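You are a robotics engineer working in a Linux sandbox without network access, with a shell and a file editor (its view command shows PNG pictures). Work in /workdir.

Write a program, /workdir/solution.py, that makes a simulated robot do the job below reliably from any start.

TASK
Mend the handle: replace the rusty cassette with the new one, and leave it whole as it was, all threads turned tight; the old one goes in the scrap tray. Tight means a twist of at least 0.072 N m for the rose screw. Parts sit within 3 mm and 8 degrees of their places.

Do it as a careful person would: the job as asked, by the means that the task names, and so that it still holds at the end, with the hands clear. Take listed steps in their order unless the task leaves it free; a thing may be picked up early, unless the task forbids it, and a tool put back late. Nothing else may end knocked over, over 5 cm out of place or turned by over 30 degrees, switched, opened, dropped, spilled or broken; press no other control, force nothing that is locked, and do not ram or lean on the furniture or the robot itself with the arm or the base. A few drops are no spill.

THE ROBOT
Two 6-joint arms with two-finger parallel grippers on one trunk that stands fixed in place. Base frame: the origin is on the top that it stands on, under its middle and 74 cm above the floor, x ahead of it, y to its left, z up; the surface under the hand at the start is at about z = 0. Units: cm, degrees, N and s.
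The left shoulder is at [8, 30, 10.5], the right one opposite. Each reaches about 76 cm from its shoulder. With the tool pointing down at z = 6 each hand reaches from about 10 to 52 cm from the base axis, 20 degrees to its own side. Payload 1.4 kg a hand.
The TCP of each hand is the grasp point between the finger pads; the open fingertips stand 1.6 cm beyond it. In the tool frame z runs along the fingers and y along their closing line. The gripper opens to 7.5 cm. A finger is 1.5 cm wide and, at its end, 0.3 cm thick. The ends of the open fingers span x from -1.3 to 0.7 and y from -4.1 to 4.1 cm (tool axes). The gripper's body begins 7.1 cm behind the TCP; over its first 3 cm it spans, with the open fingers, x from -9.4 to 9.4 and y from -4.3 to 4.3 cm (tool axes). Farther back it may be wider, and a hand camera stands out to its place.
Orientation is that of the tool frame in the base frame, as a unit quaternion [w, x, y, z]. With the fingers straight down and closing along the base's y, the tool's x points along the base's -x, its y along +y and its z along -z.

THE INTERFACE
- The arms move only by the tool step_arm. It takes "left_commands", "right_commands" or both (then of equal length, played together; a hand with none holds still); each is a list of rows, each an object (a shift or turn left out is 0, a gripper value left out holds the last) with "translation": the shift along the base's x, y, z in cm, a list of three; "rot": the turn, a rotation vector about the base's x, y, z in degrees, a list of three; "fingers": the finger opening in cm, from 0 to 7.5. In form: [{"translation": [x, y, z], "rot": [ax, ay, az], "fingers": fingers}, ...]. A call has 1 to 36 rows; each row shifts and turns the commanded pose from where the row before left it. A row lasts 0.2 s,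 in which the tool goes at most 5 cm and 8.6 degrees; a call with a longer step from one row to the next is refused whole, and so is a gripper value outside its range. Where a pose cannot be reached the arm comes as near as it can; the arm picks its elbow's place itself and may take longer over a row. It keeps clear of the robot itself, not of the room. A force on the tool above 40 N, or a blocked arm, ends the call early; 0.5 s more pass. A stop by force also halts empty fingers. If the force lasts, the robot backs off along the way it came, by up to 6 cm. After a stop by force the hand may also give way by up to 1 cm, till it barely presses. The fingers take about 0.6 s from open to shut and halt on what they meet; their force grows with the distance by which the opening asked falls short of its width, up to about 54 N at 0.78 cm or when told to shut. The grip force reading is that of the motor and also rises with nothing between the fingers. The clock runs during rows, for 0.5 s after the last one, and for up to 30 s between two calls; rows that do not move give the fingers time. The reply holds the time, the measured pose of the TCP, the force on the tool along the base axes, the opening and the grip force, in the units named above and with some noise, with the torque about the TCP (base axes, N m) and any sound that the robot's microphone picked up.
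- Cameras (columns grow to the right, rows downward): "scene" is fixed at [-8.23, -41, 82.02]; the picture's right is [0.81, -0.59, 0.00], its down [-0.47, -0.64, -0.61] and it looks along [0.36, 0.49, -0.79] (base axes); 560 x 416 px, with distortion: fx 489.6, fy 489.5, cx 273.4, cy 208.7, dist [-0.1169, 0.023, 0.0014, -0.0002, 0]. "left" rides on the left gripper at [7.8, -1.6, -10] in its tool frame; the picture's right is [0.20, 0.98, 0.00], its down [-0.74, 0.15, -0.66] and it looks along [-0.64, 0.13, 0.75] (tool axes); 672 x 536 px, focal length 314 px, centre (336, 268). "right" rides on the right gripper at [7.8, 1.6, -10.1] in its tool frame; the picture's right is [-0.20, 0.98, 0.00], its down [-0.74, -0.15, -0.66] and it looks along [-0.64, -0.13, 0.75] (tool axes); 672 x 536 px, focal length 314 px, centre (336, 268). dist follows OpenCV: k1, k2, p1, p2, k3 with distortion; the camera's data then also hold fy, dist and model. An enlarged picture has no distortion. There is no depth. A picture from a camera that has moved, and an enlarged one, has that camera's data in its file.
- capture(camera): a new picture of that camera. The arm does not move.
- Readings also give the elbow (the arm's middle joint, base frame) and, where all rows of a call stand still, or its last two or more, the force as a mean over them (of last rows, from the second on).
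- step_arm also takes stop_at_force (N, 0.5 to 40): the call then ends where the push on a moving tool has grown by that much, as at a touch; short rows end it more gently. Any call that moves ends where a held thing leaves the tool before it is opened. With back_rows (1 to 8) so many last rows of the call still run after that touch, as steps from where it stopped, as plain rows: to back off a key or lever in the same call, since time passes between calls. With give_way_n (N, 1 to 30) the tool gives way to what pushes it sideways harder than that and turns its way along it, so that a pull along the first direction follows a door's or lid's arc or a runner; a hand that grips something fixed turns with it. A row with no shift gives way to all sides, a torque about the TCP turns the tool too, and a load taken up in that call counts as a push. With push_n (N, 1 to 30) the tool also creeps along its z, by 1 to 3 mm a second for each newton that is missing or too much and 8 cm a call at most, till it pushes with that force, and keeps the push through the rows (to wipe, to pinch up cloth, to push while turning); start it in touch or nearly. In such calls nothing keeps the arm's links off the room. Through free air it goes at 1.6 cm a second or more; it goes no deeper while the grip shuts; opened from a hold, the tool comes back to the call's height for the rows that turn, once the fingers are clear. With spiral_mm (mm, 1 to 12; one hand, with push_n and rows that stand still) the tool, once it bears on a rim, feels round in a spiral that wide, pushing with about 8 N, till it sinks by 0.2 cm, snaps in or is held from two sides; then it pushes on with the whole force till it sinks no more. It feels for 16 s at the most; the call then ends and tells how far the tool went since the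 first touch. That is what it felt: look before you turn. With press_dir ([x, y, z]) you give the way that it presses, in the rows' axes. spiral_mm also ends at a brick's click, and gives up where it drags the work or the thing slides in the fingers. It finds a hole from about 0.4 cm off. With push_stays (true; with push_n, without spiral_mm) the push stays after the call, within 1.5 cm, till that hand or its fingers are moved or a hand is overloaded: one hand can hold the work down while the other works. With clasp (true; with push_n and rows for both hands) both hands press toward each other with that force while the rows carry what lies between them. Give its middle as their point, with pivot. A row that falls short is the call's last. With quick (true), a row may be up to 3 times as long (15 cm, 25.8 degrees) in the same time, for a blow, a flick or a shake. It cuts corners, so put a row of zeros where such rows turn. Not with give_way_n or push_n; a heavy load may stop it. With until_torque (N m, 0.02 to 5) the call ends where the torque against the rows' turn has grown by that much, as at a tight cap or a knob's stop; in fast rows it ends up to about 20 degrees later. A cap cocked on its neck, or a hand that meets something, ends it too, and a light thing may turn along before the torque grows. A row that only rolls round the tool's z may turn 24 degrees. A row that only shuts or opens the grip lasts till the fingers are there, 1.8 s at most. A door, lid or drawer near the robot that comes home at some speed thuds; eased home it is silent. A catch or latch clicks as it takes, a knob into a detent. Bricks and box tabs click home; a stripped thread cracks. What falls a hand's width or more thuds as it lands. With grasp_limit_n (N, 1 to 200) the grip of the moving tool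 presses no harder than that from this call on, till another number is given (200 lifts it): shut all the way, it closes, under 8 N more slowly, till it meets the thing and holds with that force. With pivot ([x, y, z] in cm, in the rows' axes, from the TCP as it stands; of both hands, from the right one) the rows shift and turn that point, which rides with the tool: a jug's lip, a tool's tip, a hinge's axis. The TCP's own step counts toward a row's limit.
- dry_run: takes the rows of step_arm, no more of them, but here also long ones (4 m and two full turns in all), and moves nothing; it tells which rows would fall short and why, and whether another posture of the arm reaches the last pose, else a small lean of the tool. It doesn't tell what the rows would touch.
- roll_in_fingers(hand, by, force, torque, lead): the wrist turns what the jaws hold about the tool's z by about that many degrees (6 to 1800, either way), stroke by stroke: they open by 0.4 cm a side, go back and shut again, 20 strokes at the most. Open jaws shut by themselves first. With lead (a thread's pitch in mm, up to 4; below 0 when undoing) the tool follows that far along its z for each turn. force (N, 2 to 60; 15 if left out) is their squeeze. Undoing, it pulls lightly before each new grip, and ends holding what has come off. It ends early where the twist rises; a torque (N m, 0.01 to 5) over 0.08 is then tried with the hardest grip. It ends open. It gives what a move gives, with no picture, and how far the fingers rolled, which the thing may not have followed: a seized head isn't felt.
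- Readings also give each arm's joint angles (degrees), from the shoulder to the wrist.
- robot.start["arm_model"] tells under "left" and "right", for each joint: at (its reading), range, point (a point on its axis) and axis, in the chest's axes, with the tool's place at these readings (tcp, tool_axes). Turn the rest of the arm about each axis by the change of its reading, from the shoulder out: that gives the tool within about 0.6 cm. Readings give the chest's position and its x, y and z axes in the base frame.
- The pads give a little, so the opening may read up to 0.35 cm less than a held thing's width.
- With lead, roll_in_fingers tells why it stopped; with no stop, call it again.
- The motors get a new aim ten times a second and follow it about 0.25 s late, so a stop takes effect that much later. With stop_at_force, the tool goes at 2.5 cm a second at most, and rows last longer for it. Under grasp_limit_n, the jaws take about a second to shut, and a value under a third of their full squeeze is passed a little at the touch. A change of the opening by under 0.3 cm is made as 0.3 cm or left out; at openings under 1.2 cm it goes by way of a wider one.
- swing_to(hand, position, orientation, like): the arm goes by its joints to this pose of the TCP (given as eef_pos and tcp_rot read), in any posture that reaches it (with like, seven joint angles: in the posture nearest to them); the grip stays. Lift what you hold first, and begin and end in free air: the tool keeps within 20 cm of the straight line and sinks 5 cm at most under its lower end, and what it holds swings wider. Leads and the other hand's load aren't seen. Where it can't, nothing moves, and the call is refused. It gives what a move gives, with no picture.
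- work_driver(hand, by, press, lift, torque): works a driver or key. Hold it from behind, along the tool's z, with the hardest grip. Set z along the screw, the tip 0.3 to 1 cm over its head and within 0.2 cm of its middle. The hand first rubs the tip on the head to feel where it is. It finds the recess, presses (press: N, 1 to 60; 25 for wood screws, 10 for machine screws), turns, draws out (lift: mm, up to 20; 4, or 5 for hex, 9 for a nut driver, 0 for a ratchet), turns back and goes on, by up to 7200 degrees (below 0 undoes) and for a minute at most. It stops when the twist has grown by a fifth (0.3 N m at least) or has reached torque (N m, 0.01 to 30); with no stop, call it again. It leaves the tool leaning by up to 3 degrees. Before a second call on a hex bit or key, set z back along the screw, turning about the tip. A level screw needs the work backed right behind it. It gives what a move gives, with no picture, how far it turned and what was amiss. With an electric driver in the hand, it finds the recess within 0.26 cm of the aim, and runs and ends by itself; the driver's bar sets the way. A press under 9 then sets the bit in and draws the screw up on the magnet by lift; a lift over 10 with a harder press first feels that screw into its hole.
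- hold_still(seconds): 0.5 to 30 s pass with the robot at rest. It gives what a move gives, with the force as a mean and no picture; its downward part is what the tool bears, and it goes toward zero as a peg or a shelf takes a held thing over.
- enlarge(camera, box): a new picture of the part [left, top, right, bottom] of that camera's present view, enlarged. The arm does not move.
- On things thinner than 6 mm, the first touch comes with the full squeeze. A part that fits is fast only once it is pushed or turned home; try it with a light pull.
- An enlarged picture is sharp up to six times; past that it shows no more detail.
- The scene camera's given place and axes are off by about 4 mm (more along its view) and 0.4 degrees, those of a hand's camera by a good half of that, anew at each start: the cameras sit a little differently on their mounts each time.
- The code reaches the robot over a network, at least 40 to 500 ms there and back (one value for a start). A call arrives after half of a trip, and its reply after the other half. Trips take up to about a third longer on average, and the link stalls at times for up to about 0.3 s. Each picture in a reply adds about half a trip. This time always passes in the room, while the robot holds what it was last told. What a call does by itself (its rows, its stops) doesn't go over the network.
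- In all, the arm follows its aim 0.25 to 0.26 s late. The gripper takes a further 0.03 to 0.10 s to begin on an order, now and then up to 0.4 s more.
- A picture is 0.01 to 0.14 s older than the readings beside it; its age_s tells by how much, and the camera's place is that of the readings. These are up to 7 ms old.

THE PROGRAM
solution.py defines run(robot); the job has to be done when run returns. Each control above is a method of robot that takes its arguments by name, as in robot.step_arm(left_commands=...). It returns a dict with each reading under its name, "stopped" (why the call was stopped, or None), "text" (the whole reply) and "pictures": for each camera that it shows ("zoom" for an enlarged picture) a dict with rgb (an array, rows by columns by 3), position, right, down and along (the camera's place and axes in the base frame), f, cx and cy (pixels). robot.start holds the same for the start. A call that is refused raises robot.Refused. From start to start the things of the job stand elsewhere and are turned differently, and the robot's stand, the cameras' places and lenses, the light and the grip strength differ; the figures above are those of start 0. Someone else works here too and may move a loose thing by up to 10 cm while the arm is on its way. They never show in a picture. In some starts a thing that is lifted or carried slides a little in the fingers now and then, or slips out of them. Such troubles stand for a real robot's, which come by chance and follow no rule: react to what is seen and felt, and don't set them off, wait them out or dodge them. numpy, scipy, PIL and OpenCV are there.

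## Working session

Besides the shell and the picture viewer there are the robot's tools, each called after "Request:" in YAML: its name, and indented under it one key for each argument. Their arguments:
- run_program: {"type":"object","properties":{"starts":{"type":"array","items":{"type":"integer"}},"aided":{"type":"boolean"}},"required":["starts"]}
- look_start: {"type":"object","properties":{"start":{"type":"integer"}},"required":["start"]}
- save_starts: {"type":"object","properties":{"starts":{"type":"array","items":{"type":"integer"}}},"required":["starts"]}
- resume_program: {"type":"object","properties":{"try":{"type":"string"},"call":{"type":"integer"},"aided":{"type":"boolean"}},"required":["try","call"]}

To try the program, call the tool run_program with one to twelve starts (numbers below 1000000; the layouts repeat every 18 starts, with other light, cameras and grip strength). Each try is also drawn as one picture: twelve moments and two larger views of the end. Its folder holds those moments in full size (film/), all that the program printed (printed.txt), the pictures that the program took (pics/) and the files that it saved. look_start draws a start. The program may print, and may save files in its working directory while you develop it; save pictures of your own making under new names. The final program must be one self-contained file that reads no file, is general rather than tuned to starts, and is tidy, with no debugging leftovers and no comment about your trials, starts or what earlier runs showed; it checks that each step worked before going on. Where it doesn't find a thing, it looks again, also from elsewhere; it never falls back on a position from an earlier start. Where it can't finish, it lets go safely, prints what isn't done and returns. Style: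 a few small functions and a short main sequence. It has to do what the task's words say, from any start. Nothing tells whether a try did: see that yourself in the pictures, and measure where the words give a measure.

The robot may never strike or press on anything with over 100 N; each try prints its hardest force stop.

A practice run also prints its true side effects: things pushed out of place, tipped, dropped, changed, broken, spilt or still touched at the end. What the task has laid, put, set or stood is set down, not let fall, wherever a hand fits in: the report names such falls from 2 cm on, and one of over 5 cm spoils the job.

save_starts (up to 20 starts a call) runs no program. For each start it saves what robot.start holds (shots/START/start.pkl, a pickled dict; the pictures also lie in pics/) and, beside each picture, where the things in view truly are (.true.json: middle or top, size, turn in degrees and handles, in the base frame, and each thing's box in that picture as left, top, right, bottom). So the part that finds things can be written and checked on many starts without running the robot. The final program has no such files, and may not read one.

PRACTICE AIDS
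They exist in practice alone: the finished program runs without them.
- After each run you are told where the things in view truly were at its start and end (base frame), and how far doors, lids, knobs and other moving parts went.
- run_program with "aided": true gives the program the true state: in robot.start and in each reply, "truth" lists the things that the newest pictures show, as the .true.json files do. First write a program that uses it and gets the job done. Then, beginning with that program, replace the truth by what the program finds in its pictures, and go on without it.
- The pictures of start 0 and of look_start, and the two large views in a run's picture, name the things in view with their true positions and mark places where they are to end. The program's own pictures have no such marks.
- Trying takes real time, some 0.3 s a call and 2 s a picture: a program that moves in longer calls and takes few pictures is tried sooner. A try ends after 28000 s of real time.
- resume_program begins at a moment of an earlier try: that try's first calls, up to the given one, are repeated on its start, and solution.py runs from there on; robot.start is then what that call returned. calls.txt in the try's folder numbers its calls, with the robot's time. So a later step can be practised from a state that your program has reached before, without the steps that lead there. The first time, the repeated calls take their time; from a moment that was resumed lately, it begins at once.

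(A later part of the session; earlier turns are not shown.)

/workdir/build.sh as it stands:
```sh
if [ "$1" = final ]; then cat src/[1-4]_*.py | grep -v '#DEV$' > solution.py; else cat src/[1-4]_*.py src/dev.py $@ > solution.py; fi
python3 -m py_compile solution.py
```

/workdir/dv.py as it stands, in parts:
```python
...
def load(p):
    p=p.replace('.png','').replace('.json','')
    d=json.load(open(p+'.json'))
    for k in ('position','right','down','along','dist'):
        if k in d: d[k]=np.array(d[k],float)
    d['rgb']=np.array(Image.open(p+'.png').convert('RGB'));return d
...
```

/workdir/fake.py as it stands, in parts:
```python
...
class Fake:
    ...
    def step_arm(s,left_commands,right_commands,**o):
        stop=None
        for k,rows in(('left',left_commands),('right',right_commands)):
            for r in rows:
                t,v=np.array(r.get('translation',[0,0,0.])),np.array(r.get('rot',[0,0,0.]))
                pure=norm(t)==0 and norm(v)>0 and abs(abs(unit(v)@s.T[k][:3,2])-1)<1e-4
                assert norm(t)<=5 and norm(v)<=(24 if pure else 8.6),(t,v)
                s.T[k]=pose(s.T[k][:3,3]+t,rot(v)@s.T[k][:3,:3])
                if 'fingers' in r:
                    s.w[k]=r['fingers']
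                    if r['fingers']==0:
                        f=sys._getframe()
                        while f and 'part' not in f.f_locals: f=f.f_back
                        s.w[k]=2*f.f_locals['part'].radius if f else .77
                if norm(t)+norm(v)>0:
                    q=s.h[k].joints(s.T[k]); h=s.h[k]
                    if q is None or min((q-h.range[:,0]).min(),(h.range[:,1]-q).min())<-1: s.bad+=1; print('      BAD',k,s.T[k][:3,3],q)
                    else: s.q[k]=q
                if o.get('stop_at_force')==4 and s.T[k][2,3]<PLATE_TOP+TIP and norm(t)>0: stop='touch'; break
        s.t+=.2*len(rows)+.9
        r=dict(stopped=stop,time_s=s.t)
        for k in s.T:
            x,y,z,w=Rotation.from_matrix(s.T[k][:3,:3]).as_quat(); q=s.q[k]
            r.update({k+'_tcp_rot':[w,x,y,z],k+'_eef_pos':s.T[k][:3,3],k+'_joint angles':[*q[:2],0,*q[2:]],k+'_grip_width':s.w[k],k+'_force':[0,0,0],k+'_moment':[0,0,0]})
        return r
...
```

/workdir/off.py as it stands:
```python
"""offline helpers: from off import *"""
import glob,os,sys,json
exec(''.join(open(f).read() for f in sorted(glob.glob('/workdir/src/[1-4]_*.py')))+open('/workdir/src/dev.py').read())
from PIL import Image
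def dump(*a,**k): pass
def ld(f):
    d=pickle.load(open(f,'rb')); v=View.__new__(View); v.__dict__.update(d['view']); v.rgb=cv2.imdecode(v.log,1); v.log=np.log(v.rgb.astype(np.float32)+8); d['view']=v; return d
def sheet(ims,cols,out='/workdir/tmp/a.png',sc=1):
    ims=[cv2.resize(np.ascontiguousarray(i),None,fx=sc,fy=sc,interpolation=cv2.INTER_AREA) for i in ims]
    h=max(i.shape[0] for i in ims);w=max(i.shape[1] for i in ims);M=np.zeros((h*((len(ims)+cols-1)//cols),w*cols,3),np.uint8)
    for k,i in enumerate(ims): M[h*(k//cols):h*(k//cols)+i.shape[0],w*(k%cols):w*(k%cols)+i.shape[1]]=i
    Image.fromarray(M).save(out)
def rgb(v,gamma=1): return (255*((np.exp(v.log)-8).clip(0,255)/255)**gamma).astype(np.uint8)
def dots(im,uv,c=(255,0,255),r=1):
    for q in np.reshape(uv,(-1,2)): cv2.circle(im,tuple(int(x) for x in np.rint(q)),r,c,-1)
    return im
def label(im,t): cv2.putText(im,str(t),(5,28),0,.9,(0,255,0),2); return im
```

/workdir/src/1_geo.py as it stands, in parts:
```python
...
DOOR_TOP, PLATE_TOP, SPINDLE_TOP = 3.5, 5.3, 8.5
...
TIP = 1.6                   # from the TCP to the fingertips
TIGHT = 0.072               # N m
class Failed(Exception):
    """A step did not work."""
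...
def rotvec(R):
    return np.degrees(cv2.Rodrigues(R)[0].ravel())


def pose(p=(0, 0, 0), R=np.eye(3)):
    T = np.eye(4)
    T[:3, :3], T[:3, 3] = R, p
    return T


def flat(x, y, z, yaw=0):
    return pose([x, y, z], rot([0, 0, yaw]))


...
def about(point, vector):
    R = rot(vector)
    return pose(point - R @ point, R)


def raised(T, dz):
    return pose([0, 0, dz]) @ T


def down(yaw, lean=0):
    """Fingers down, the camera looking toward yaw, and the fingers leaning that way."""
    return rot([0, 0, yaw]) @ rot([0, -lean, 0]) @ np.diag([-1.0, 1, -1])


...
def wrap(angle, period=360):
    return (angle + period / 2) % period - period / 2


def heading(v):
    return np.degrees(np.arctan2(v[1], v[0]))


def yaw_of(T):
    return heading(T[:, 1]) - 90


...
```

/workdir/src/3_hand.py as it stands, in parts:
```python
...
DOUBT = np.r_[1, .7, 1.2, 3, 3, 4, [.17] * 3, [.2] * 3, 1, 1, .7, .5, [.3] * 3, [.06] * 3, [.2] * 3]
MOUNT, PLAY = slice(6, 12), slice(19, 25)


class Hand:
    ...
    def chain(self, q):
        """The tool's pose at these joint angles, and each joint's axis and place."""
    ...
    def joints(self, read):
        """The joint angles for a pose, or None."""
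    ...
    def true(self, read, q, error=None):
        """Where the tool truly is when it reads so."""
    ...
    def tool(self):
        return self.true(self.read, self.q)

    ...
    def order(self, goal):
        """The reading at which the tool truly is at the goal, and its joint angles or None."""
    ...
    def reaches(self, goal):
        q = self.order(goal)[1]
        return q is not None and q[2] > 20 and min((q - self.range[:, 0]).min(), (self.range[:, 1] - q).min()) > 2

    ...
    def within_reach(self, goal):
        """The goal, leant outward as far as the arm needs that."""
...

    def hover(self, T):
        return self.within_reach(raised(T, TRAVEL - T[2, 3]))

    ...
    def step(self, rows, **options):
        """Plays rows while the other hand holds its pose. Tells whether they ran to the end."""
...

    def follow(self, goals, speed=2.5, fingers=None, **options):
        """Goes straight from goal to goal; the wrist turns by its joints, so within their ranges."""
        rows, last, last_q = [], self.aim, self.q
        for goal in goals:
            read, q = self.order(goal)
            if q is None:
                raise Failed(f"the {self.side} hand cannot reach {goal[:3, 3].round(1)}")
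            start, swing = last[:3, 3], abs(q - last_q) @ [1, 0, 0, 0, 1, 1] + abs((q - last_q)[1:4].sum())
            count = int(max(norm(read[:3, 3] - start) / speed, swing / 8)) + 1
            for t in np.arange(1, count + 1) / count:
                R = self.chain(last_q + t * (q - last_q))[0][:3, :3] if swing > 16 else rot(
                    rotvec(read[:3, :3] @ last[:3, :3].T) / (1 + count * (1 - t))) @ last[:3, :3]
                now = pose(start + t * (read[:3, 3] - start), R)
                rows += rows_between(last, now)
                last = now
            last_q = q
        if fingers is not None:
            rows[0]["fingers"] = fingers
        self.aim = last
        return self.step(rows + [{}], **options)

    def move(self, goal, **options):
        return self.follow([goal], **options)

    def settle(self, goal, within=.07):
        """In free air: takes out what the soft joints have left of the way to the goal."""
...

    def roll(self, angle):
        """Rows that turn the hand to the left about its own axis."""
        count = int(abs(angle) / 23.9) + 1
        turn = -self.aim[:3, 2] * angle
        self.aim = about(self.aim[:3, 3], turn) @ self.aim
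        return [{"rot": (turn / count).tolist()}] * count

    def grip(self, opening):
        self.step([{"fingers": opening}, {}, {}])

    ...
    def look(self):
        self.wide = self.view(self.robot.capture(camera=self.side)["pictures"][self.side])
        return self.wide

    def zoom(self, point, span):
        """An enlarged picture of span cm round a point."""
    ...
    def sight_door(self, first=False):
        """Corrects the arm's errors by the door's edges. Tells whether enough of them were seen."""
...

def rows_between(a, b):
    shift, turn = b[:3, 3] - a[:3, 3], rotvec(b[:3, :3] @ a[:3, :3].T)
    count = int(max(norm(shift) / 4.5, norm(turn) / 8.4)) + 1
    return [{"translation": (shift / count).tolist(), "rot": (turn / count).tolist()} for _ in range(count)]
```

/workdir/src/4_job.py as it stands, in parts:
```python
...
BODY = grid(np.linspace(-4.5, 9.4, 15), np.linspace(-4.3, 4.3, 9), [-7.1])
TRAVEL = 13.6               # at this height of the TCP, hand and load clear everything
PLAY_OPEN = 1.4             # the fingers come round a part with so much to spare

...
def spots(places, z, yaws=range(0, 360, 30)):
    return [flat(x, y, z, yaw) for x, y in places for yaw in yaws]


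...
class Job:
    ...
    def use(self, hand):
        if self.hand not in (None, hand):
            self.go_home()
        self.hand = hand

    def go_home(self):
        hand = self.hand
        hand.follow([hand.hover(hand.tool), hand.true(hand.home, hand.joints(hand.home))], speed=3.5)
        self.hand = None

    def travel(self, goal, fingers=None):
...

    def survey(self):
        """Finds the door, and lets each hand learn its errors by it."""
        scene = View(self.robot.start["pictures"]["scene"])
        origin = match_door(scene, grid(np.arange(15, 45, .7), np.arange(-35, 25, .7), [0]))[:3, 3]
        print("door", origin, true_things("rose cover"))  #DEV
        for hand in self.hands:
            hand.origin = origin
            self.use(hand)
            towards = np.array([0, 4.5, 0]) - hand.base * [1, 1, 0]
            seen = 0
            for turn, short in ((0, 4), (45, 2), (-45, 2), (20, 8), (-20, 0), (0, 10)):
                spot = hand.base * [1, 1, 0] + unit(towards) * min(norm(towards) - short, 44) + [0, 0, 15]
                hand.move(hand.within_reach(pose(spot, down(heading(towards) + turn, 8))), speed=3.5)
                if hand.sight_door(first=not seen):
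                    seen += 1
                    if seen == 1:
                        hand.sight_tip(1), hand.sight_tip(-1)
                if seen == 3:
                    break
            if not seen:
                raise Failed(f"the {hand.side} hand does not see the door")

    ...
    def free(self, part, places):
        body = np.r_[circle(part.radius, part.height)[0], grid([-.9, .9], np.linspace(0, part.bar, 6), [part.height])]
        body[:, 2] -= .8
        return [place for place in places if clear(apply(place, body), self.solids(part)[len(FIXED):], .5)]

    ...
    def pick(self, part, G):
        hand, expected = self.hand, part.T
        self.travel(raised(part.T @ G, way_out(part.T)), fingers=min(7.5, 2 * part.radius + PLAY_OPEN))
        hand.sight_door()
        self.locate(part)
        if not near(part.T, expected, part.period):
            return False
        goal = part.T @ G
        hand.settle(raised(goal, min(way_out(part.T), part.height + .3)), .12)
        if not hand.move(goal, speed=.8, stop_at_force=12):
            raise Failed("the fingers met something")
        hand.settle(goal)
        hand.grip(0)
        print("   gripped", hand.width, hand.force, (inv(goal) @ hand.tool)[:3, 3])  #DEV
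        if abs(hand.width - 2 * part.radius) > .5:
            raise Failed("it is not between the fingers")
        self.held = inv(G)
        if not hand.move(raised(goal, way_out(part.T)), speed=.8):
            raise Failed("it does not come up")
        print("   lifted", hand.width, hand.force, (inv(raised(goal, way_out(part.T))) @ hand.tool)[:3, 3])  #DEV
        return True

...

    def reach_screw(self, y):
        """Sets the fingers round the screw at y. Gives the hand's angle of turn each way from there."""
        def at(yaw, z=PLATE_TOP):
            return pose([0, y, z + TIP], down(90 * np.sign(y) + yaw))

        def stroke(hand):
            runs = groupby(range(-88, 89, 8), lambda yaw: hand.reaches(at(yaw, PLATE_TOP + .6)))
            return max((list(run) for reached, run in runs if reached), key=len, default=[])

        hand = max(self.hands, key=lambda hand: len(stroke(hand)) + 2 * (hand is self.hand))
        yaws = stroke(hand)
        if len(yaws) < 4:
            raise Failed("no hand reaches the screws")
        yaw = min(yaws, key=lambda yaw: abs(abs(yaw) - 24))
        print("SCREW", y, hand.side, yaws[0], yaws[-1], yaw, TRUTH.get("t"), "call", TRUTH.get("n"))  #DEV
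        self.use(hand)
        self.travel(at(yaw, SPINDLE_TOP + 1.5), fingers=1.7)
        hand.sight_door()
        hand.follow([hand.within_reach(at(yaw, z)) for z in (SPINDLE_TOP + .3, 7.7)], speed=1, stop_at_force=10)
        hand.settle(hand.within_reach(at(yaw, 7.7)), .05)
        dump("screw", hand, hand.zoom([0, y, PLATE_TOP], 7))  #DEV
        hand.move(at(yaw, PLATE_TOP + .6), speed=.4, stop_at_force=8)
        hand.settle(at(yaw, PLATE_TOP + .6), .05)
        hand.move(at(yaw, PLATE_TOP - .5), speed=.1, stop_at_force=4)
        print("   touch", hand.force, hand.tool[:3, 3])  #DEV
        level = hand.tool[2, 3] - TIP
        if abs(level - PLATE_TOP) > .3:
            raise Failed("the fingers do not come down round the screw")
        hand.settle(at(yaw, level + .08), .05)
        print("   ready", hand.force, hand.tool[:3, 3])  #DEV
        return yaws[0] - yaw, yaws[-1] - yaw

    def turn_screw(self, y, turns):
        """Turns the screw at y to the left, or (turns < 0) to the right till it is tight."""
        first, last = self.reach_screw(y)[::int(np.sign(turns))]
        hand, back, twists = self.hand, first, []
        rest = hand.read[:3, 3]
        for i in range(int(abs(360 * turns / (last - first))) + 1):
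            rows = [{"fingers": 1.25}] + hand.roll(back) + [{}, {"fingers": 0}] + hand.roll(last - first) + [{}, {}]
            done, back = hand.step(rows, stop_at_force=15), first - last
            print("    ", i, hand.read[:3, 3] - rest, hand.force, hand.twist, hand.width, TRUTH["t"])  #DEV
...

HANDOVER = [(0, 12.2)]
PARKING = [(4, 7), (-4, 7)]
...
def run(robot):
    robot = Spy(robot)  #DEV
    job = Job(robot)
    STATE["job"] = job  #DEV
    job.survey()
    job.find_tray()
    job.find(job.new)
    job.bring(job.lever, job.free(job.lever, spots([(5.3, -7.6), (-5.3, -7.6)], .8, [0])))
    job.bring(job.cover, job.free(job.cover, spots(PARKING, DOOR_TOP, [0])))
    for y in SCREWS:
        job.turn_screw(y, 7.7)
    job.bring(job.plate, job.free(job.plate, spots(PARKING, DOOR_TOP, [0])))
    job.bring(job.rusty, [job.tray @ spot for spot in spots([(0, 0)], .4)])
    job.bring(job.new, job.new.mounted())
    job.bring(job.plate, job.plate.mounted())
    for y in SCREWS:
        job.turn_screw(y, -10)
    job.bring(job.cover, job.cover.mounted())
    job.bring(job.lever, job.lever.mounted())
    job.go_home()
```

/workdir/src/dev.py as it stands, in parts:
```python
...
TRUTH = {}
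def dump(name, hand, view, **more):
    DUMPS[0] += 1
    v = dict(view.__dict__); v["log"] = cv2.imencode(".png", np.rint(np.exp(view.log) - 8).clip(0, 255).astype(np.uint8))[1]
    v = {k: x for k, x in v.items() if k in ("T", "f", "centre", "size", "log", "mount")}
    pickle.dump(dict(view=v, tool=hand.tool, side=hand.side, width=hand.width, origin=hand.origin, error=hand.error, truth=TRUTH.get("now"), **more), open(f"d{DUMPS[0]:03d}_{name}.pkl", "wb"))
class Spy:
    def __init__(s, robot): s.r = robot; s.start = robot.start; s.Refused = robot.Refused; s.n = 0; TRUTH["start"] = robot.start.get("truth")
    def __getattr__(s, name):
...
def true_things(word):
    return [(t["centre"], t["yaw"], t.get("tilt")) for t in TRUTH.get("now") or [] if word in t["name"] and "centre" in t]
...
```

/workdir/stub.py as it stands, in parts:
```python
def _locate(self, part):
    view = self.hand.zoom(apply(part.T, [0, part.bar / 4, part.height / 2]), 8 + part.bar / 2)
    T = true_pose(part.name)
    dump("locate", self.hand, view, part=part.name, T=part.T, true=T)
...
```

```bash
cd /workdir && python3 - <<'E'
s=open('src/3_hand.py').read()
a=s.index('    def follow('); b=s.index('    def move(')
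s=s[:a]+'''    def rows(self, goals, speed=2.5, turn=8.4):
        """The rows that lead straight from goal to goal."""
        rows = []
        for goal in goals:
            read = self.order(goal)[0]
            rows += rows_between(self.aim, read, speed, turn)
            self.aim = read
        return rows

    def follow(self, goals, speed=2.5, **options):
        return self.step(self.rows(goals, speed) + [{}], **options)

    def travel(self, goal, fingers=None):
        """Up, across and down to the goal, leaning outward wherever the arm needs that."""
        goals = [self.within_reach(goal)]
        if norm((goal - self.tool)[:2, 3]) > 1.5 or abs(wrap(yaw_of(goal) - yaw_of(self.tool))) > 20:
            height = max(TRAVEL, goal[2, 3])
            a, b = (self.order(self.hover(T, height))[1] for T in (self.tool, goal))
            way = np.linspace(a, b, int(abs(b - a).max() / 24) + 2)
            goals = [self.hover(self.true(self.chain(q)[0], q), height) for q in way] + goals
        rows = self.rows(goals, 3)
        if fingers is not None:
            rows[len(rows) // 2]["fingers"] = fingers
        if not self.step(rows + [{}]):
            raise Failed(f"the {self.side} hand was stopped on its way")

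'''+s[b:]
a=s.index('    def roll('); b=s.index('    def grip(')
s=s[:a]+s[b:]
s=s.replace('''    def hover(self, T):
        return self.within_reach(raised(T, TRAVEL - T[2, 3]))''','''    def hover(self, T, height):
        return self.within_reach(raised(T, height - T[2, 3]))''')
s=s.replace("def rows_between(a, b):","def rows_between(a, b, longest=4.5, widest=8.4):").replace("max(norm(shift) / 4.5, norm(turn) / 8.4)","max(norm(shift) / longest, norm(turn) / widest)")
s=s.replace("MOUNT, PLAY = slice(6, 12), slice(19, 25)\n","MOUNT, PLAY = slice(6, 12), slice(19, 25)\nTRAVEL = 13.6               # at this height of the TCP, hand and load clear everything\n")
open('src/3_hand.py','w').write(s)

s=open('src/4_job.py').read()
s=s.replace("TRAVEL = 13.6               # at this height of the TCP, hand and load clear everything\n","")
a=s.index('    def go_home('); b=s.index('    def survey(')
s=s[:a]+'''    def go_home(self):
        hand, self.hand = self.hand, None
        hand.travel(hand.true(hand.home, hand.joints(hand.home)), fingers=7.5)

'''+s[b:]
s=s.replace("self.travel(","hand.travel(")
s=s.replace("hand.move(hand.within_reach(pose(spot, down(heading(towards) + turn, 8))), speed=3.5)","hand.travel(pose(spot, down(heading(towards) + turn, 8)))")
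a=s.index('    def reach_screw('); b=s.index('HANDOVER = ')
s=s[:a]+'''    def reach_screw(self, y):
        """Sets the fingers round the screw at y. Gives the poses of a stroke to the left, and the present one."""
        def at(yaw, z):
            return pose([0, y, z + TIP], down(90 * np.sign(y) + yaw))

        def stroke(hand):
            runs = groupby(range(-88, 89, 8), lambda yaw: hand.reaches(at(yaw, PLATE_TOP + .6)))
            return max((list(run) for reached, run in runs if reached), key=len, default=[])

        hand = max(self.hands, key=lambda hand: len(stroke(hand)) + 2 * (hand is self.hand))
        yaws = stroke(hand)
        if len(yaws) < 4:
            raise Failed("no hand reaches the screws")
        yaws = np.linspace(yaws[0], yaws[-1], (yaws[-1] - yaws[0]) // 24 + 2)
        first = abs(abs(yaws) - 24).argmin()
        yaw = yaws[first]
        print("SCREW", y, hand.side, yaws[0], yaws[-1], yaw, TRUTH.get("t"), "call", TRUTH.get("n"))  #DEV
        self.use(hand)
        hand.travel(at(yaw, SPINDLE_TOP + 1.5), fingers=1.7)
        hand.sight_door()
        hand.follow([hand.within_reach(at(yaw, z)) for z in (SPINDLE_TOP + .3, 7.2)], speed=.5, stop_at_force=10)
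        hand.settle(hand.within_reach(at(yaw, 7.2)), .05)
        dump("screw", hand, hand.zoom([0, y, PLATE_TOP], 7))  #DEV
        hand.move(at(yaw, PLATE_TOP + .4), speed=.3, stop_at_force=8)
        hand.move(at(yaw, PLATE_TOP - .5), speed=.1, stop_at_force=4)
        print("   touch", hand.force, hand.tool[:3, 3])  #DEV
        level = hand.tool[2, 3] - TIP
        if abs(level - PLATE_TOP) > .3:
            raise Failed("the fingers do not come down round the screw")
        hand.settle(at(yaw, level + .08), .05)
        print("   ready", hand.force, hand.tool[:3, 3])  #DEV
        return [at(yaw, level + .08) for yaw in yaws], first

    def turn_screw(self, y, turns):
        """Turns the screw at y to the left, or (turns < 0) to the right till it is tight."""
        stroke, first = self.reach_screw(y)
        hand, entry, twists = self.hand, stroke[first], []
        if turns < 0:
            stroke, first = stroke[::-1], len(stroke) - 1 - first
        back, angle = first, abs(wrap(yaw_of(stroke[1]) - yaw_of(stroke[0]))) * (len(stroke) - 1)
        for i in range(int(abs(360 * turns / angle)) + 1):
            rows = [{"fingers": 1.25}] + hand.rows(stroke[:back][::-1], turn=25) + [{}, {"fingers": 0}]
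            done, back = hand.step(rows + hand.rows(stroke[1:], turn=25) + [{}, {}], quick=True), -1
            print("    ", i, (hand.tool - entry)[:3, 3], hand.force, hand.twist, hand.width, TRUTH["t"])  #DEV
            if not done or norm((hand.tool - entry)[:3, 3]) > .6 or not .55 < hand.width < 1:
                raise Failed("the fingers have lost the screw")
            twists.append(hand.twist)
            if turns < 0 and len(twists) > 2 and min(twists[-3:]) > TIGHT:
                break
        hand.step([{"fingers": 1.25}] + hand.rows(stroke[first:-1][::-1], turn=25) + [{}], quick=True)
        hand.follow([hand.within_reach(raised(entry, dz)) for dz in (1, 2, 4)], speed=1, stop_at_force=15)
        dump("screwed", hand, hand.look()); print("   TRUE", true_things("rose screw"), [t["foot_top_z"] for t in TRUTH.get("now") or [] if t["name"] == "rose screw"])  #DEV


'''+s[b:]
s=s.replace("job.free(job.lever, spots([(5.3, -7.6), (-5.3, -7.6)], .8, [0]))","[flat(-5.3 * np.sign(job.new.T[0, 3]), -7.6, .8)]")
open('src/4_job.py','w').write(s)
s=open('fake.py').read()
s=s.replace("(24 if pure else 8.6)","(25.8 if o.get('quick') else 8.6)")
open('fake.py','w').write(s)
E
cat > ff.sh <<'E'
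export OMP_NUM_THREADS=1; (timeout 500 python3 fake.py $1 > tmp/f1.txt 2>&1 & timeout 500 python3 fake.py $2 > tmp/f2.txt 2>&1; wait); cat tmp/f1.txt tmp/f2.txt | cut -c1-75 | sed 's/PLAN //; s/ cassette//; s/  */ /g; s/\] .*/]/' | awk '/^==/{printf "\n%s\n",$0;next}{printf "%s | ",$0}'
E
sh ff.sh "0 1 2 3 4 5 6 7 8" "9 10 11 12 13 14 15 16 17" | grep -E '^==|BAD|FAIL|Error'
```

```text
== 0 sim 760 cpu 8 bad 0
== 1 sim 677 cpu 5 bad 0
== 2 sim 725 cpu 7 bad 0
== 3 sim 728 cpu 8 bad 0
== 4 sim 678 cpu 5 bad 0
== 5 sim 758 cpu 7 bad 0
== 6 sim 758 cpu 7 bad 0
== 7 sim 760 cpu 7 bad 0
== 8 sim 676 cpu 5 bad 0
== 9 sim 759 cpu 7 bad 0
== 10 sim 735 cpu 7 bad 0
== 11 sim 677 cpu 5 bad 0
== 12 sim 712 cpu 7 bad 0
== 13 sim 773 cpu 9 bad 0
== 14 sim 759 cpu 7 bad 0
== 15 sim 676 cpu 5 bad 0
== 16 sim 793 cpu 6 bad 0
== 17 sim 775 cpu 9 bad 0
```

```bash
cd /workdir && cat >> src/dev.py <<'E'
RESUME = None   # (run folder, step)
def _checkpoints():
    depth, count = [0], [0]
    def wrap_(f):
        def g(job, *a, **k):
            if depth[0]: return f(job, *a, **k)
            count[0] += 1
            if RESUME and count[0] == 1:
                s = pickle.load(open(f"/workdir/runs/{RESUME[0]}/step{RESUME[1]:02d}.pkl", "rb"))
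                for h, d in zip(job.hands, s["hands"]): h.__dict__.update(d)
                for p, T in zip(job.parts, s["parts"]): p.T = T
                job.__dict__.update(s["job"]); job.hand = None if s["hand"] is None else job.hands[s["hand"]]
                TRUTH.update(s["truth"]); job.robot.n = TRUTH["n"]
            if RESUME and count[0] < RESUME[1]: return
            pickle.dump(dict(hands=[{k: v for k, v in h.__dict__.items() if k not in ("robot", "reply")} | {"wide": None} for h in job.hands], parts=[p.T for p in job.parts], truth=TRUTH,
                job={k: v for k, v in job.__dict__.items() if k in ("tray", "held")}, hand=None if job.hand is None else job.hands.index(job.hand)), open(f"step{count[0]:02d}.pkl", "wb"))
            print(f"=== STEP {count[0]} {f.__name__} after call {TRUTH.get('n')} t {TRUTH.get('t')}")
            depth[0] += 1
            try: return f(job, *a, **k)
            finally: depth[0] -= 1
        return g
    for n in ("survey", "bring", "turn_screw"): setattr(Job, n, wrap_(getattr(Job, n)))
if "OFFLINE" not in globals(): _checkpoints()
E
sed -i 's/^import glob,os,sys,json/import glob,os,sys,json\nOFFLINE=1/' off.py; sh build.sh stub.py
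```

```text
(no output)
```

Request:
run_program:
  starts: [5,1]
  aided: true

```text
start 5: the program crashed; ended at 93 s after 70 calls; force stops 0; side effects: handle screw0 is still touched; picture: runs/014_start5/film.png
truly, at the start (base frame, cm): new cassette middle [19.7, -23.1, 0.5], turned -162.0 degrees; rose cover middle [33.0, -7.5, 4.8], turned -90.0 degrees; door lever middle [33.0, -2.6, 8.1], turned -90.0 degrees; handle scrap top [46.1, 24.4, 0.4], turned -105.0 degrees; scrap tray middle [46.1, 24.4, 1.1], turned -105.0 degrees; door handle leaflet middle [65.0, -11.7, 13.3], turned -97.0 degrees
truly, at the end (base frame, cm): new cassette middle [19.7, -23.1, 0.5], turned -162.0 degrees; rose plate middle [33.0, -7.5, 4.9], turned -90.0 degrees; rose screw middle [33.0, -5.7, 4.2], turned -92.0 degrees; rose screw middle [33.0, -9.3, 4.2], turned -90.0 degrees; rose cover middle [29.1, -0.5, 4.8], turned -90.0 degrees; door lever middle [38.4, -10.4, 2.8], turned -90.0 degrees; rusty cassette middle [33.0, -7.5, 4.0], turned -90.0 degrees; handle scrap top [46.1, 24.4, 0.4], turned -105.0 degrees; scrap tray middle [46.1, 24.4, 1.1], turned -105.0 degrees; cross screwdriver middle [20.1, 12.4, 1.5], turned -58.0 degrees; door handle leaflet middle [65.0, -11.7, 13.3], turned -97.0 degrees
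]
=== STEP 2 bring after call 17 t 25.5
PLAN lever right yaw 90 -> 90 lean 0 [ 5.3 -7.6  0.8] 25.5 call 17
   door right 4 of 4 2.9 [ 0.01 -0.13 -0.05] [ 0.26 -0.01 -0.25]
   locate lever [0.  0.  6.1] 0 (array([ 0.  , -0.03,  6.1 ]), 0) [([33.0, -2.6, 8.1], -90.0, 0)]
   gripped 2.02 [-0.55 -0.74 -0.21] [-0.04  0.1  -0.01]
   HEARD pop at 36.9
   lifted 2.02 [-1.6 -1.4 -2.3] [-0.13  0.01  0.11]
   door right 2 of 2 1.3 [0.06 0.1  0.03] [ 0.21  0.23 -0.  ]
   held lever [ 5.38 -7.56  4.33] 0 0 (array([ 5.5 , -7.63,  4.4 ]), 0) [([38.5, -10.2, 6.5], -90.0, 1)]
   lowered [-0.6  0.  -1.5] [-0.05 -0.05 -0.08] [-0.28 -0.24 -0.29]
   locate lever [ 5.3 -7.6  0.8] 0 (array([ 5.4 , -7.83,  0.8 ]), 0) [([38.4, -10.4, 2.8], -90.0, 0)]
=== STEP 3 bring after call 36 t 48.3
PLAN cover right yaw 75 -> 75 lean 0 [-4.   7.   3.5] 48.3 call 36
   door right 4 of 4 1.7 [-0.04  0.06 -0.04] [0.01 0.06 0.06]
   locate cover [0.  0.  3.5] 0 (array([0. , 0. , 3.5]), 0) [([33.0, -7.5, 4.8], -90.0, 0)]
   gripped 5.57 [-0.11  0.05  0.24] [-0.03  0.13  0.04]
   HEARD pop at 61.1
   lifted 5.57 [-0.4 -0.4 -0.5] [-0.05 -0.04 -0.03]
   door right 3 of 3 2.3 [-0.01 -0.08 -0.1 ] [-0.17  0.05  0.06]
   held cover [-4.01  6.91  6.98] 0 0 (array([-3.9,  7. ,  6.9]), 1) [([29.1, -0.5, 8.3], -89.0, 1)]
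   lowered [1.  1.1 5.6] [-0.01 -0.01  0.02] [ 0.31 -0.19 -0.33]
   locate cover [-4.   7.   3.5] 0 (array([-3.9,  7. ,  3.5]), 0) [([29.1, -0.5, 4.8], -90.0, 0)]
=== STEP 4 turn_screw after call 57 t 72.7
SCREW 1.8 right -88.0 72.0 26.285714285714292 72.7 call 57
   door right 4 of 4 1.6 [-0.09 -0.01  0.04] [0.07 0.05 0.07]
   stop: stopped in row 9 (right hand): the force on the tool changed by as much as was asked; the commanded pose now l [-0.06  1.77  6.93]
   touch [-0.2  0.7  1.6] [-0.06  1.77  6.93]
   ready [ 0.1 -0.2 -0.4] [0.01 1.81 7.  ]
     0 [0.43 0.37 0.06] [ 0.62  1.2  -0.17] -0.01 0.0 93.3
Traceback (most recent call last):
  File "solution.py", line 808, in run
    job.turn_screw(y, 7.7)
    ~~~~~~~~~~~~~~^^^^^^^^
  File "solution.py", line 868, in g
    try: return f(job, *a, **k)
                ~^^^^^^^^^^^^^^
  File "solution.py", line 781, in turn_screw
    raise Failed("the fingers have lost the screw")
<run_path>.Failed: the fingers have lost the screw

start 1: the program crashed; ended at 88 s after 70 calls; force stops 0; side effects: handle screw0 is still touched; picture: runs/014_start1/film.png
truly, at the start (base frame, cm): new cassette middle [22.5, -20.5, 0.5], turned 69.0 degrees; rose cover middle [28.0, -2.5, 4.8], turned -90.0 degrees; door lever middle [28.0, 2.4, 8.1], turned -90.0 degrees; handle scrap top [38.5, 27.8, 0.4], turned -76.0 degrees; scrap tray middle [38.5, 27.8, 1.1], turned -76.0 degrees; cross screwdriver middle [19.6, 22.6, 1.5], turned -113.0 degrees; door handle leaflet middle [57.5, -4.6, 13.3], turned -97.0 degrees
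truly, at the end (base frame, cm): new cassette middle [22.5, -20.5, 0.5], turned 69.0 degrees; rose plate middle [28.0, -2.5, 4.9], turned -90.0 degrees; rose screw middle [28.0, -0.7, 4.2], turned -90.0 degrees; rose screw middle [28.0, -4.3, 4.2], turned -90.0 degrees; rose cover middle [24.1, 4.4, 4.8], turned -90.0 degrees; door lever middle [33.3, -5.3, 2.8], turned -90.0 degrees; rusty cassette middle [28.0, -2.5, 4.0], turned -90.0 degrees; handle scrap top [38.5, 27.8, 0.4], turned -76.0 degrees; scrap tray middle [38.5, 27.8, 1.1], turned -76.0 degrees; cross screwdriver middle [19.6, 22.6, 1.5], turned -113.0 degrees; door handle leaflet middle [57.5, -4.6, 13.3], turned -97.0 degrees
oor right 4 of 4 1.9 [-0.02 -0.12 -0.05] [ 0.19 -0.03 -0.16]
   locate lever [0.  0.  6.1] 0 (array([ 0.  , -0.03,  6.1 ]), 0) [([28.0, 2.4, 8.1], -90.0, 0)]
   gripped 2.0 [1.06 0.95 0.5 ] [0.06 0.   0.  ]
   HEARD pop at 35.4
   lifted 2.0 [-0.9 -0.7 -2.6] [-0.18 -0.01  0.23]
   door right 3 of 3 1.5 [-0.07  0.05  0.06] [0.13 0.16 0.14]
   held lever [ 5.39 -7.5   4.44] 0 0 (array([ 5.5 , -7.43,  4.5 ]), 0) [([33.5, -5.0, 6.5], -90.0, 0)]
   stop: stopped in row 7 (right hand): the force on the tool changed by as much as was asked; the commanded pose now l [ 5.18 -7.64  4.34]
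   lowered [ 0.7 -0.3  0.6] [-0.12 -0.04 -0.06] [-0.14 -0.15  0.15]
   locate lever [ 5.3 -7.6  0.8] 0 (array([ 5.3 , -7.73,  0.8 ]), 0) [([33.3, -5.3, 2.8], -90.0, 0)]
=== STEP 3 bring after call 36 t 46.4
PLAN cover right yaw 75 -> 75 lean 0 [-4.   7.   3.5] 46.4 call 36
   door right 4 of 4 0.4 [ 0.01 -0.   -0.04] [-0.05 -0.03 -0.03]
   locate cover [0.  0.  3.5] 0 (array([0. , 0. , 3.5]), 0) [([28.0, -2.5, 4.8], -90.0, 0)]
   gripped 5.58 [-0.62 -0.63  0.61] [0.09 0.02 0.04]
   HEARD pop at 57.6
   lifted 5.58 [ 0.1 -1.7 -1.4] [ 0.13 -0.02  0.24]
   door right 3 of 3 1.0 [-0.02 -0.   -0.06] [-0.02  0.01  0.09]
   held cover [-4.19  6.86  6.83] 0 0 (array([-4.1,  6.9,  6.8]), 0) [([23.9, 4.4, 8.1], -90.0, 0)]
   lowered [-0.3  2.   3. ] [ 0.01 -0.16  0.02] [-0.07  0.12  0.05]
   locate cover [-4.   7.   3.5] 0 (array([-3.9,  6.9,  3.5]), 0) [([24.1, 4.4, 4.8], -90.0, 0)]
=== STEP 4 turn_screw after call 56 t 68.3
SCREW 1.8 right -88.0 80.0 -25.0 68.3 call 56
   door right 4 of 4 0.7 [0.02 0.01 0.02] [ 0.1  -0.11 -0.08]
   stop: stopped in row 8 (right hand): the force on the tool changed by as much as was asked; the commanded pose now l [-0.08  1.68  6.86]
   touch [0.9 1.3 1.5] [-0.08  1.68  6.86]
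   ready [-0.3 -0.4  0.7] [0.07 1.77 6.92]
     0 [0.31 0.49 0.11] [0.92 1.79 1.14] -0.01 0.0 88.2
Traceback (most recent call last):
  File "solution.py", line 808, in run
    job.turn_screw(y, 7.7)
    ~~~~~~~~~~~~~~^^^^^^^^
  File "solution.py", line 868, in g
    try: return f(job, *a, **k)
                ~^^^^^^^^^^^^^^
  File "solution.py", line 781, in turn_screw
    raise Failed("the fingers have lost the screw")
<run_path>.Failed: the fingers have lost the screw
```

```bash
cd /workdir; ls runs | tail -4; cat runs/014_start5/printed.txt | head -30; ls runs/014_start5 runs/014_start5/film; tail -8 runs/014_start5/calls.txt
```

```text
012_start5
013_start5
014_start1
014_start5
=== STEP 1 survey after call None t None
door [32.5 -8.4  0. ] []
   door left 4 of 4 1.3 [-0.54 -1.23 -0.25] [ 0.18 -0.12  4.01]
   door left 4 of 4 0.5 [0.02 0.07 0.1 ] [-0.01  0.02 -0.03]
   door left 3 of 3 1.7 [-0.04  0.06 -0.04] [0.35 0.04 0.27]
   door right 4 of 4 0.7 [-0.75 -1.36 -0.05] [-0.83  0.95 -0.32]
   door right 3 of 3 1.9 [ 0.11  0.03 -0.17] [-0.08 -0.13 -0.22]
   door right 4 of 4 1.3 [-0.01  0.15 -0.08] [0.08 0.06 0.22]
=== STEP 2 bring after call 17 t 25.5
PLAN lever right yaw 90 -> 90 lean 0 [ 5.3 -7.6  0.8] 25.5 call 17
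   door right 4 of 4 2.9 [ 0.01 -0.13 -0.05] [ 0.26 -0.01 -0.25]
   locate lever [0.  0.  6.1] 0 (array([ 0.  , -0.03,  6.1 ]), 0) [([33.0, -2.6, 8.1], -90.0, 0)]
   gripped 2.02 [-0.55 -0.74 -0.21] [-0.04  0.1  -0.01]
   HEARD pop at 36.9
   lifted 2.02 [-1.6 -1.4 -2.3] [-0.13  0.01  0.11]
   door right 2 of 2 1.3 [0.06 0.1  0.03] [ 0.21  0.23 -0.  ]
   held lever [ 5.38 -7.56  4.33] 0 0 (array([ 5.5 , -7.63,  4.4 ]), 0) [([38.5, -10.2, 6.5], -90.0, 1)]
   lowered [-0.6  0.  -1.5] [-0.05 -0.05 -0.08] [-0.28 -0.24 -0.29]
   locate lever [ 5.3 -7.6  0.8] 0 (array([ 5.4 , -7.83,  0.8 ]), 0) [([38.4, -10.4, 2.8], -90.0, 0)]
=== STEP 3 bring after call 36 t 48.3
PLAN cover right yaw 75 -> 75 lean 0 [-4.   7.   3.5] 48.3 call 36
   door right 4 of 4 1.7 [-0.04  0.06 -0.04] [0.01 0.06 0.06]
   locate cover [0.  0.  3.5] 0 (array([0. , 0. , 3.5]), 0) [([33.0, -7.5, 4.8], -90.0, 0)]
   gripped 5.57 [-0.11  0.05  0.24] [-0.03  0.13  0.04]
   HEARD pop at 61.1
   lifted 5.57 [-0.4 -0.4 -0.5] [-0.05 -0.04 -0.03]
   door right 3 of 3 2.3 [-0.01 -0.08 -0.1 ] [-0.17  0.05  0.06]
   held cover [-4.01  6.91  6.98] 0 0 (array([-3.9,  7. ,  6.9]), 1) [([29.1, -0.5, 8.3], -89.0, 1)]
   lowered [1.  1.1 5.6] [-0.01 -0.01  0.02] [ 0.31 -0.19 -0.33]
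   locate cover [-4.   7.   3.5] 0 (array([-3.9,  7. ,  3.5]), 0) [([29.1, -0.5, 4.8], -90.0, 0)]
runs/014_start5:
calls.txt
d001_tip.pkl
d002_tip.pkl
d003_tip.pkl
d004_tip.pkl
d005_locate.pkl
d006_held.pkl
d007_locate.pkl
d008_locate.pkl
d009_held.pkl
d010_locate.pkl
d011_screw.pkl
film
film.png
pics
printed.txt
solution.py
step01.pkl
step02.pkl
step03.pkl
step04.pkl

runs/014_start5/film:
00_0s.png
01_7s.png
02_22s.png
03_29s.png
04_41s.png
05_46s.png
06_56s.png
07_63s.png
08_76s.png
09_81s.png
10_93s.png
11_93s.png
63 81.2 s step_arm
64 81.3 s enlarge
65 83.4 s step_arm
66 85.8 s step_arm
67 86.8 s step_arm
68 87.8 s step_arm
69 88.9 s step_arm
70 93.3 s step_arm
```

View /workdir/runs/014_start5/film.png

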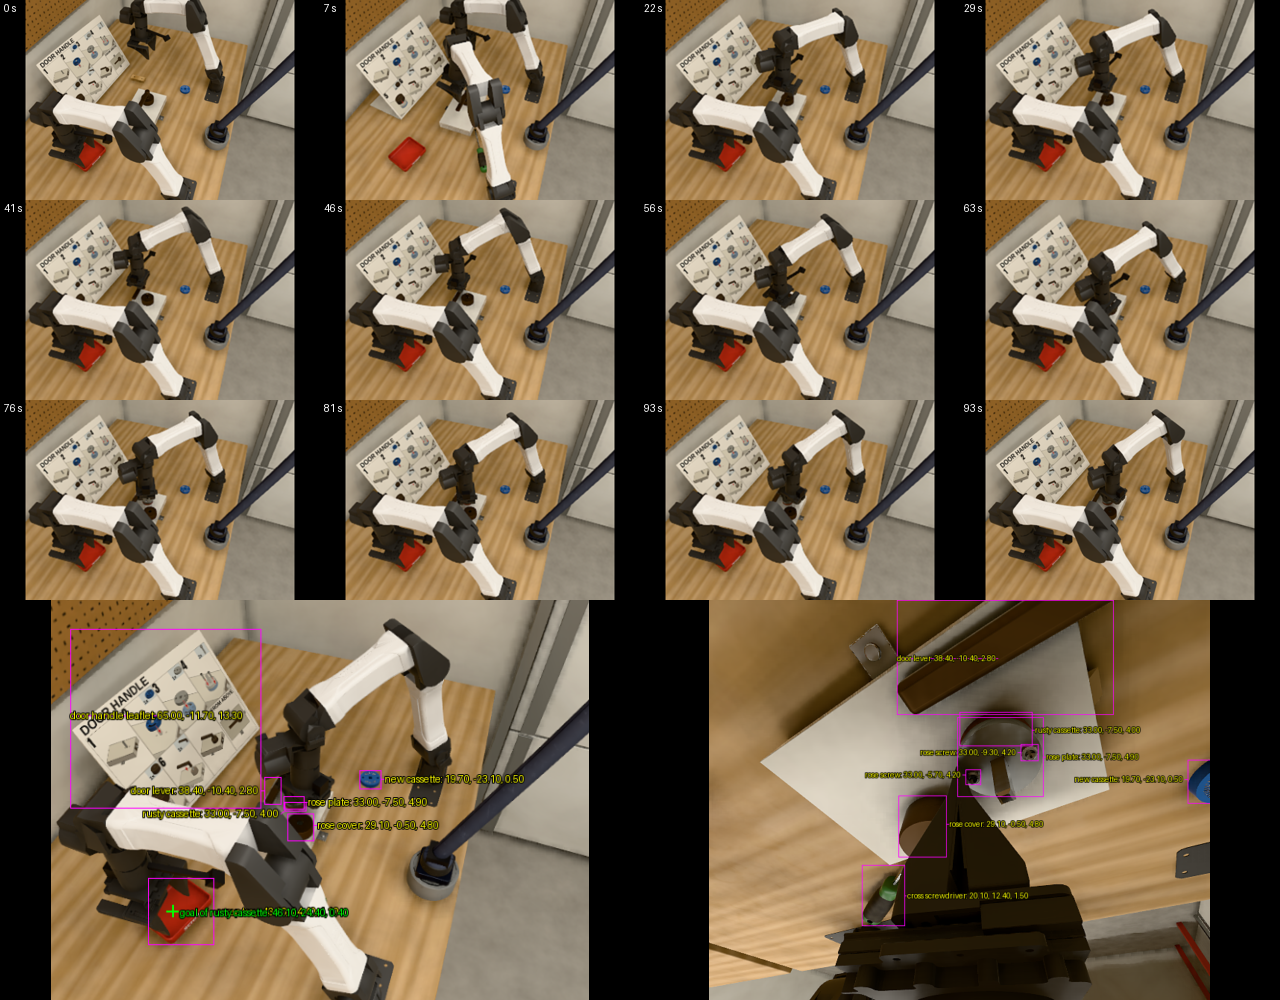

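```bash
cd /workdir && cat > x1.py <<'E'
RESUME=("014_start5",4)
def _ts(self,y,turns):
    hand=self.hands[1]; self.use(hand)
    at=lambda yaw: pose([0,1.8+3,11],down(90+yaw))
    hand.travel(at(0),fingers=1.25); hand.settle(at(0),.05)
    def show(n,yaw):
        print(f"{n:10s} yaw {yaw:4.0f} read-aim",(hand.read-hand.aim)[:3,3],rotvec(hand.read[:3,:3]@hand.aim[:3,:3].T),"tool-goal",(hand.tool-at(yaw))[:3,3],"q-qaim",hand.q-hand.joints(hand.aim),"F",hand.force,hand.twist,TRUTH["t"])
    show("settled",0)
    print("aims",[hand.order(at(a))[0][:3,3] for a in(-88,-40,0,40,72)])
    ys=np.linspace(-88,72,8)
    for name,kw,turn in(("quick",dict(quick=True),25),("slow",{},8.4),("quick12",dict(quick=True),13)):
        for rep in range(2):
            hand.step(hand.rows([at(a) for a in ys[::-1] if rep or name!="quick" or a<0],turn=turn)+[{},{}],**kw); show(name,-88)
            hand.step(hand.rows([at(a) for a in ys[1:]],turn=turn)+[{},{}],**kw); show(name,72)
    hand.step([{}]*5); show("wait",72)
    for rep in range(2):
      for s,yaw in((-1,-88),(1,72)):
        turn=-hand.aim[:3,2]*160*s; hand.aim=about(hand.aim[:3,3],turn)@hand.aim
        hand.step([{"rot":(turn/7).tolist()}]*7+[{},{}]); show("pure",yaw)
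    print(hand.reply["text"])
    hand.move(raised(hand.tool,-.5),speed=.1,stop_at_force=.5); print(hand.reply["text"])
    raise SystemExit
_old=Job.turn_screw
Job.turn_screw=_ts
E
sh build.sh stub.py x1.py
```

```text
(no output)
```

Request:
resume_program:
  try: "014_start5"
  call: 57
  aided: true

```text
start 5: the program crashed; ended at 73 s after 0 calls; force stops 0; side effects: none; picture: runs/015_start5/film.png
truly, at the start (base frame, cm): new cassette middle [19.7, -23.1, 0.5], turned -162.0 degrees; rose cover middle [33.0, -7.5, 4.8], turned -90.0 degrees; door lever middle [33.0, -2.6, 8.1], turned -90.0 degrees; handle scrap top [46.1, 24.4, 0.4], turned -105.0 degrees; scrap tray middle [46.1, 24.4, 1.1], turned -105.0 degrees; door handle leaflet middle [65.0, -11.7, 13.3], turned -97.0 degrees
truly, at the end (base frame, cm): new cassette middle [19.7, -23.1, 0.5], turned -162.0 degrees; rose plate middle [33.0, -7.5, 4.9], turned -90.0 degrees; rose screw middle [33.0, -5.7, 4.2], turned -90.0 degrees; rose screw middle [33.0, -9.3, 4.2], turned -90.0 degrees; rose cover middle [29.1, -0.5, 4.8], turned -90.0 degrees; door lever middle [38.4, -10.4, 2.8], turned -90.0 degrees; rusty cassette middle [33.0, -7.5, 4.0], turned -90.0 degrees; handle scrap top [46.1, 24.4, 0.4], turned -105.0 degrees; scrap tray middle [46.1, 24.4, 1.1], turned -105.0 degrees; cross screwdriver middle [20.1, 12.4, 1.5], turned -58.0 degrees; door handle leaflet middle [65.0, -11.7, 13.3], turned -97.0 degrees
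Traceback (most recent call last):
  File "solution.py", line 800, in run
    job = Job(robot)
  File "solution.py", line 577, in __init__
    self.hands = [Hand(robot, side) for side in ("left", "right")]
                  ~~~~^^^^^^^^^^^^^
  File "solution.py", line 284, in __init__
    self.wide = self.view(robot.start["pictures"][side])
                          ~~~~~~~~~~~~~~~~~~~~~~~^^^^^^
KeyError: 'left'
```

```bash
cd /workdir && python3 - <<'E'
s=open('src/dev.py').read()
s=s.replace("s.r = robot; s.start = robot.start;","s.r = robot; s.start = pickle.load(open('/workdir/shots/5/start.pkl', 'rb')) if RESUME else robot.start;")
s=s.replace("TRUTH.update(s[\"truth\"]); job.robot.n = TRUTH[\"n\"]","TRUTH.update(s[\"truth\"]); job.robot.n = TRUTH[\"n\"]\n                for h in job.hands: h.wide = wides[h.side]")
s=s.replace("                s = pickle.load(open(f\"/workdir/runs","                wides = {h.side: h.wide for h in job.hands}\n                s = pickle.load(open(f\"/workdir/runs")
open('src/dev.py','w').write(s)
E
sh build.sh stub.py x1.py
```

```text
(no output)
```

Request:
resume_program:
  try: "014_start5"
  call: 57
  aided: true

```text
start 5: the program ran to its end; ended at 136 s after 21 calls; force stops 0; side effects: none; picture: runs/016_start5/film.png
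truly, at the start (base frame, cm): new cassette middle [19.7, -23.1, 0.5], turned -162.0 degrees; rose cover middle [33.0, -7.5, 4.8], turned -90.0 degrees; door lever middle [33.0, -2.6, 8.1], turned -90.0 degrees; handle scrap top [46.1, 24.4, 0.4], turned -105.0 degrees; scrap tray middle [46.1, 24.4, 1.1], turned -105.0 degrees; door handle leaflet middle [65.0, -11.7, 13.3], turned -97.0 degrees
truly, at the end (base frame, cm): new cassette middle [19.7, -23.1, 0.5], turned -162.0 degrees; rose plate middle [33.0, -7.5, 4.9], turned -90.0 degrees; rose screw middle [33.0, -5.7, 4.2], turned -90.0 degrees; rose screw middle [33.0, -9.3, 4.2], turned -90.0 degrees; rose cover middle [29.1, -0.5, 4.8], turned -90.0 degrees; door lever middle [38.4, -10.4, 2.8], turned -90.0 degrees; rusty cassette middle [33.0, -7.5, 4.0], turned -90.0 degrees; handle scrap top [46.1, 24.4, 0.4], turned -105.0 degrees; scrap tray middle [46.1, 24.4, 1.1], turned -105.0 degrees; cross screwdriver middle [20.1, 12.4, 1.5], turned -58.0 degrees; door handle leaflet middle [65.0, -11.7, 13.3], turned -97.0 degrees
d-aim [-0.04  0.08 -0.16] [-0.12  0.23  0.12] tool-goal [-0.04  0.08 -0.16] q-qaim [ 0.06  0.28 -0.14  0.03 -0.01 -0.05] F [-0.31 -0.03 -0.1 ] -0.01 129.8
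pure       yaw  -88 read-aim [ 0.02 -0.04 -0.14] [0.01 0.25 0.36] tool-goal [-0.04  0.19 -0.05] q-qaim [-0.12  0.17  0.   -0.07 -0.28 -0.43] F [1.21 1.08 0.46] 0.0 132.2
pure       yaw   72 read-aim [-0.06  0.07 -0.16] [-0.15  0.    0.23] tool-goal [-0.06  0.06 -0.16] q-qaim [ 0.16  0.08  0.16 -0.17  0.09 -0.05] F [ 0.37  0.2  -0.05] 0.0 134.7
time_s: 134.7
left_eef_pos: [39.74, 29.81, 13.36]
left_tcp_rot: [0.002, -0.002, 1.0, -0.003]
left_force: [0.5, 0.4, -0.2]
left_mean force: [-0.17, 0.29, 0.16]
left_moment: [-0.04, -0.01, -0.02]
left_grip_width: 7.49
left_finger_force: 0.1
left_joint angles: [0.1, 24.6, 0.0, 72.6, 82.6, 89.6, 0.2]
left_elbow: [19.0, 29.99, 34.5]
right_eef_pos: [33.02, -2.17, 11.2]
right_tcp_rot: [-0.007, 0.988, -0.151, 0.008]
right_force: [-0.1, -0.1, -0.4]
right_mean force: [0.37, 0.2, -0.05]
right_moment: [-0.01, 0.01, 0.0]
right_grip_width: 1.25
right_finger_force: 0.0
right_joint angles: [52.1, 20.6, 0.0, 83.2, 75.0, 90.4, -110.5]
right_elbow: [12.91, -21.09, 35.22]
left joints allow a turn about the tool's z of: [120.0, -120.0]
right joints allow a turn about the tool's z of: [240.0, 0.0]
chest position: [0.0, 0.01, 10.51]
chest axes: [[1.0, 0.0, 0.0], [0.0, 1.0, 0.0], [0.0, 0.0, 1.0]]
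   stop: stopped in row 3 (right hand): the force on the tool changed by as much as was asked; the commanded pose now l [-0.07  4.87 10.79]
time_s: 135.9
left_eef_pos: [39.75, 29.81, 13.37]
left_tcp_rot: [0.002, -0.002, 1.0, -0.003]
left_force: [0.1, -0.4, -0.9]
left_moment: [-0.01, 0.01, 0.02]
left_grip_width: 7.49
left_finger_force: 0.1
left_joint angles: [0.1, 24.6, 0.0, 72.5, 82.6, 89.6, 0.2]
left_elbow: [19.0, 29.99, 34.5]
right_eef_pos: [33.01, -2.16, 11.15]
right_tcp_rot: [-0.007, 0.989, -0.15, 0.008]
right_force: [0.0, -0.1, 0.3]
right_moment: [-0.01, -0.01, 0.02]
right_grip_width: 1.25
right_finger_force: 0.1
right_joint angles: [52.1, 20.6, 0.0, 83.4, 74.8, 90.4, -110.5]
right_elbow: [12.91, -21.09, 35.22]
left joints allow a turn about the tool's z of: [120.0, -120.0]
right joints allow a turn about the tool's z of: [240.0, 0.0]
chest position: [0.0, 0.01, 10.51]
chest axes: [[1.0, 0.0, 0.0], [0.0, 1.0, 0.0], [0.0, 0.0, 1.0]]
stopped in row 3 (right hand): the force on the tool changed by as much as was asked; the commanded pose now lies on the row's line, as far along as the tool got
```

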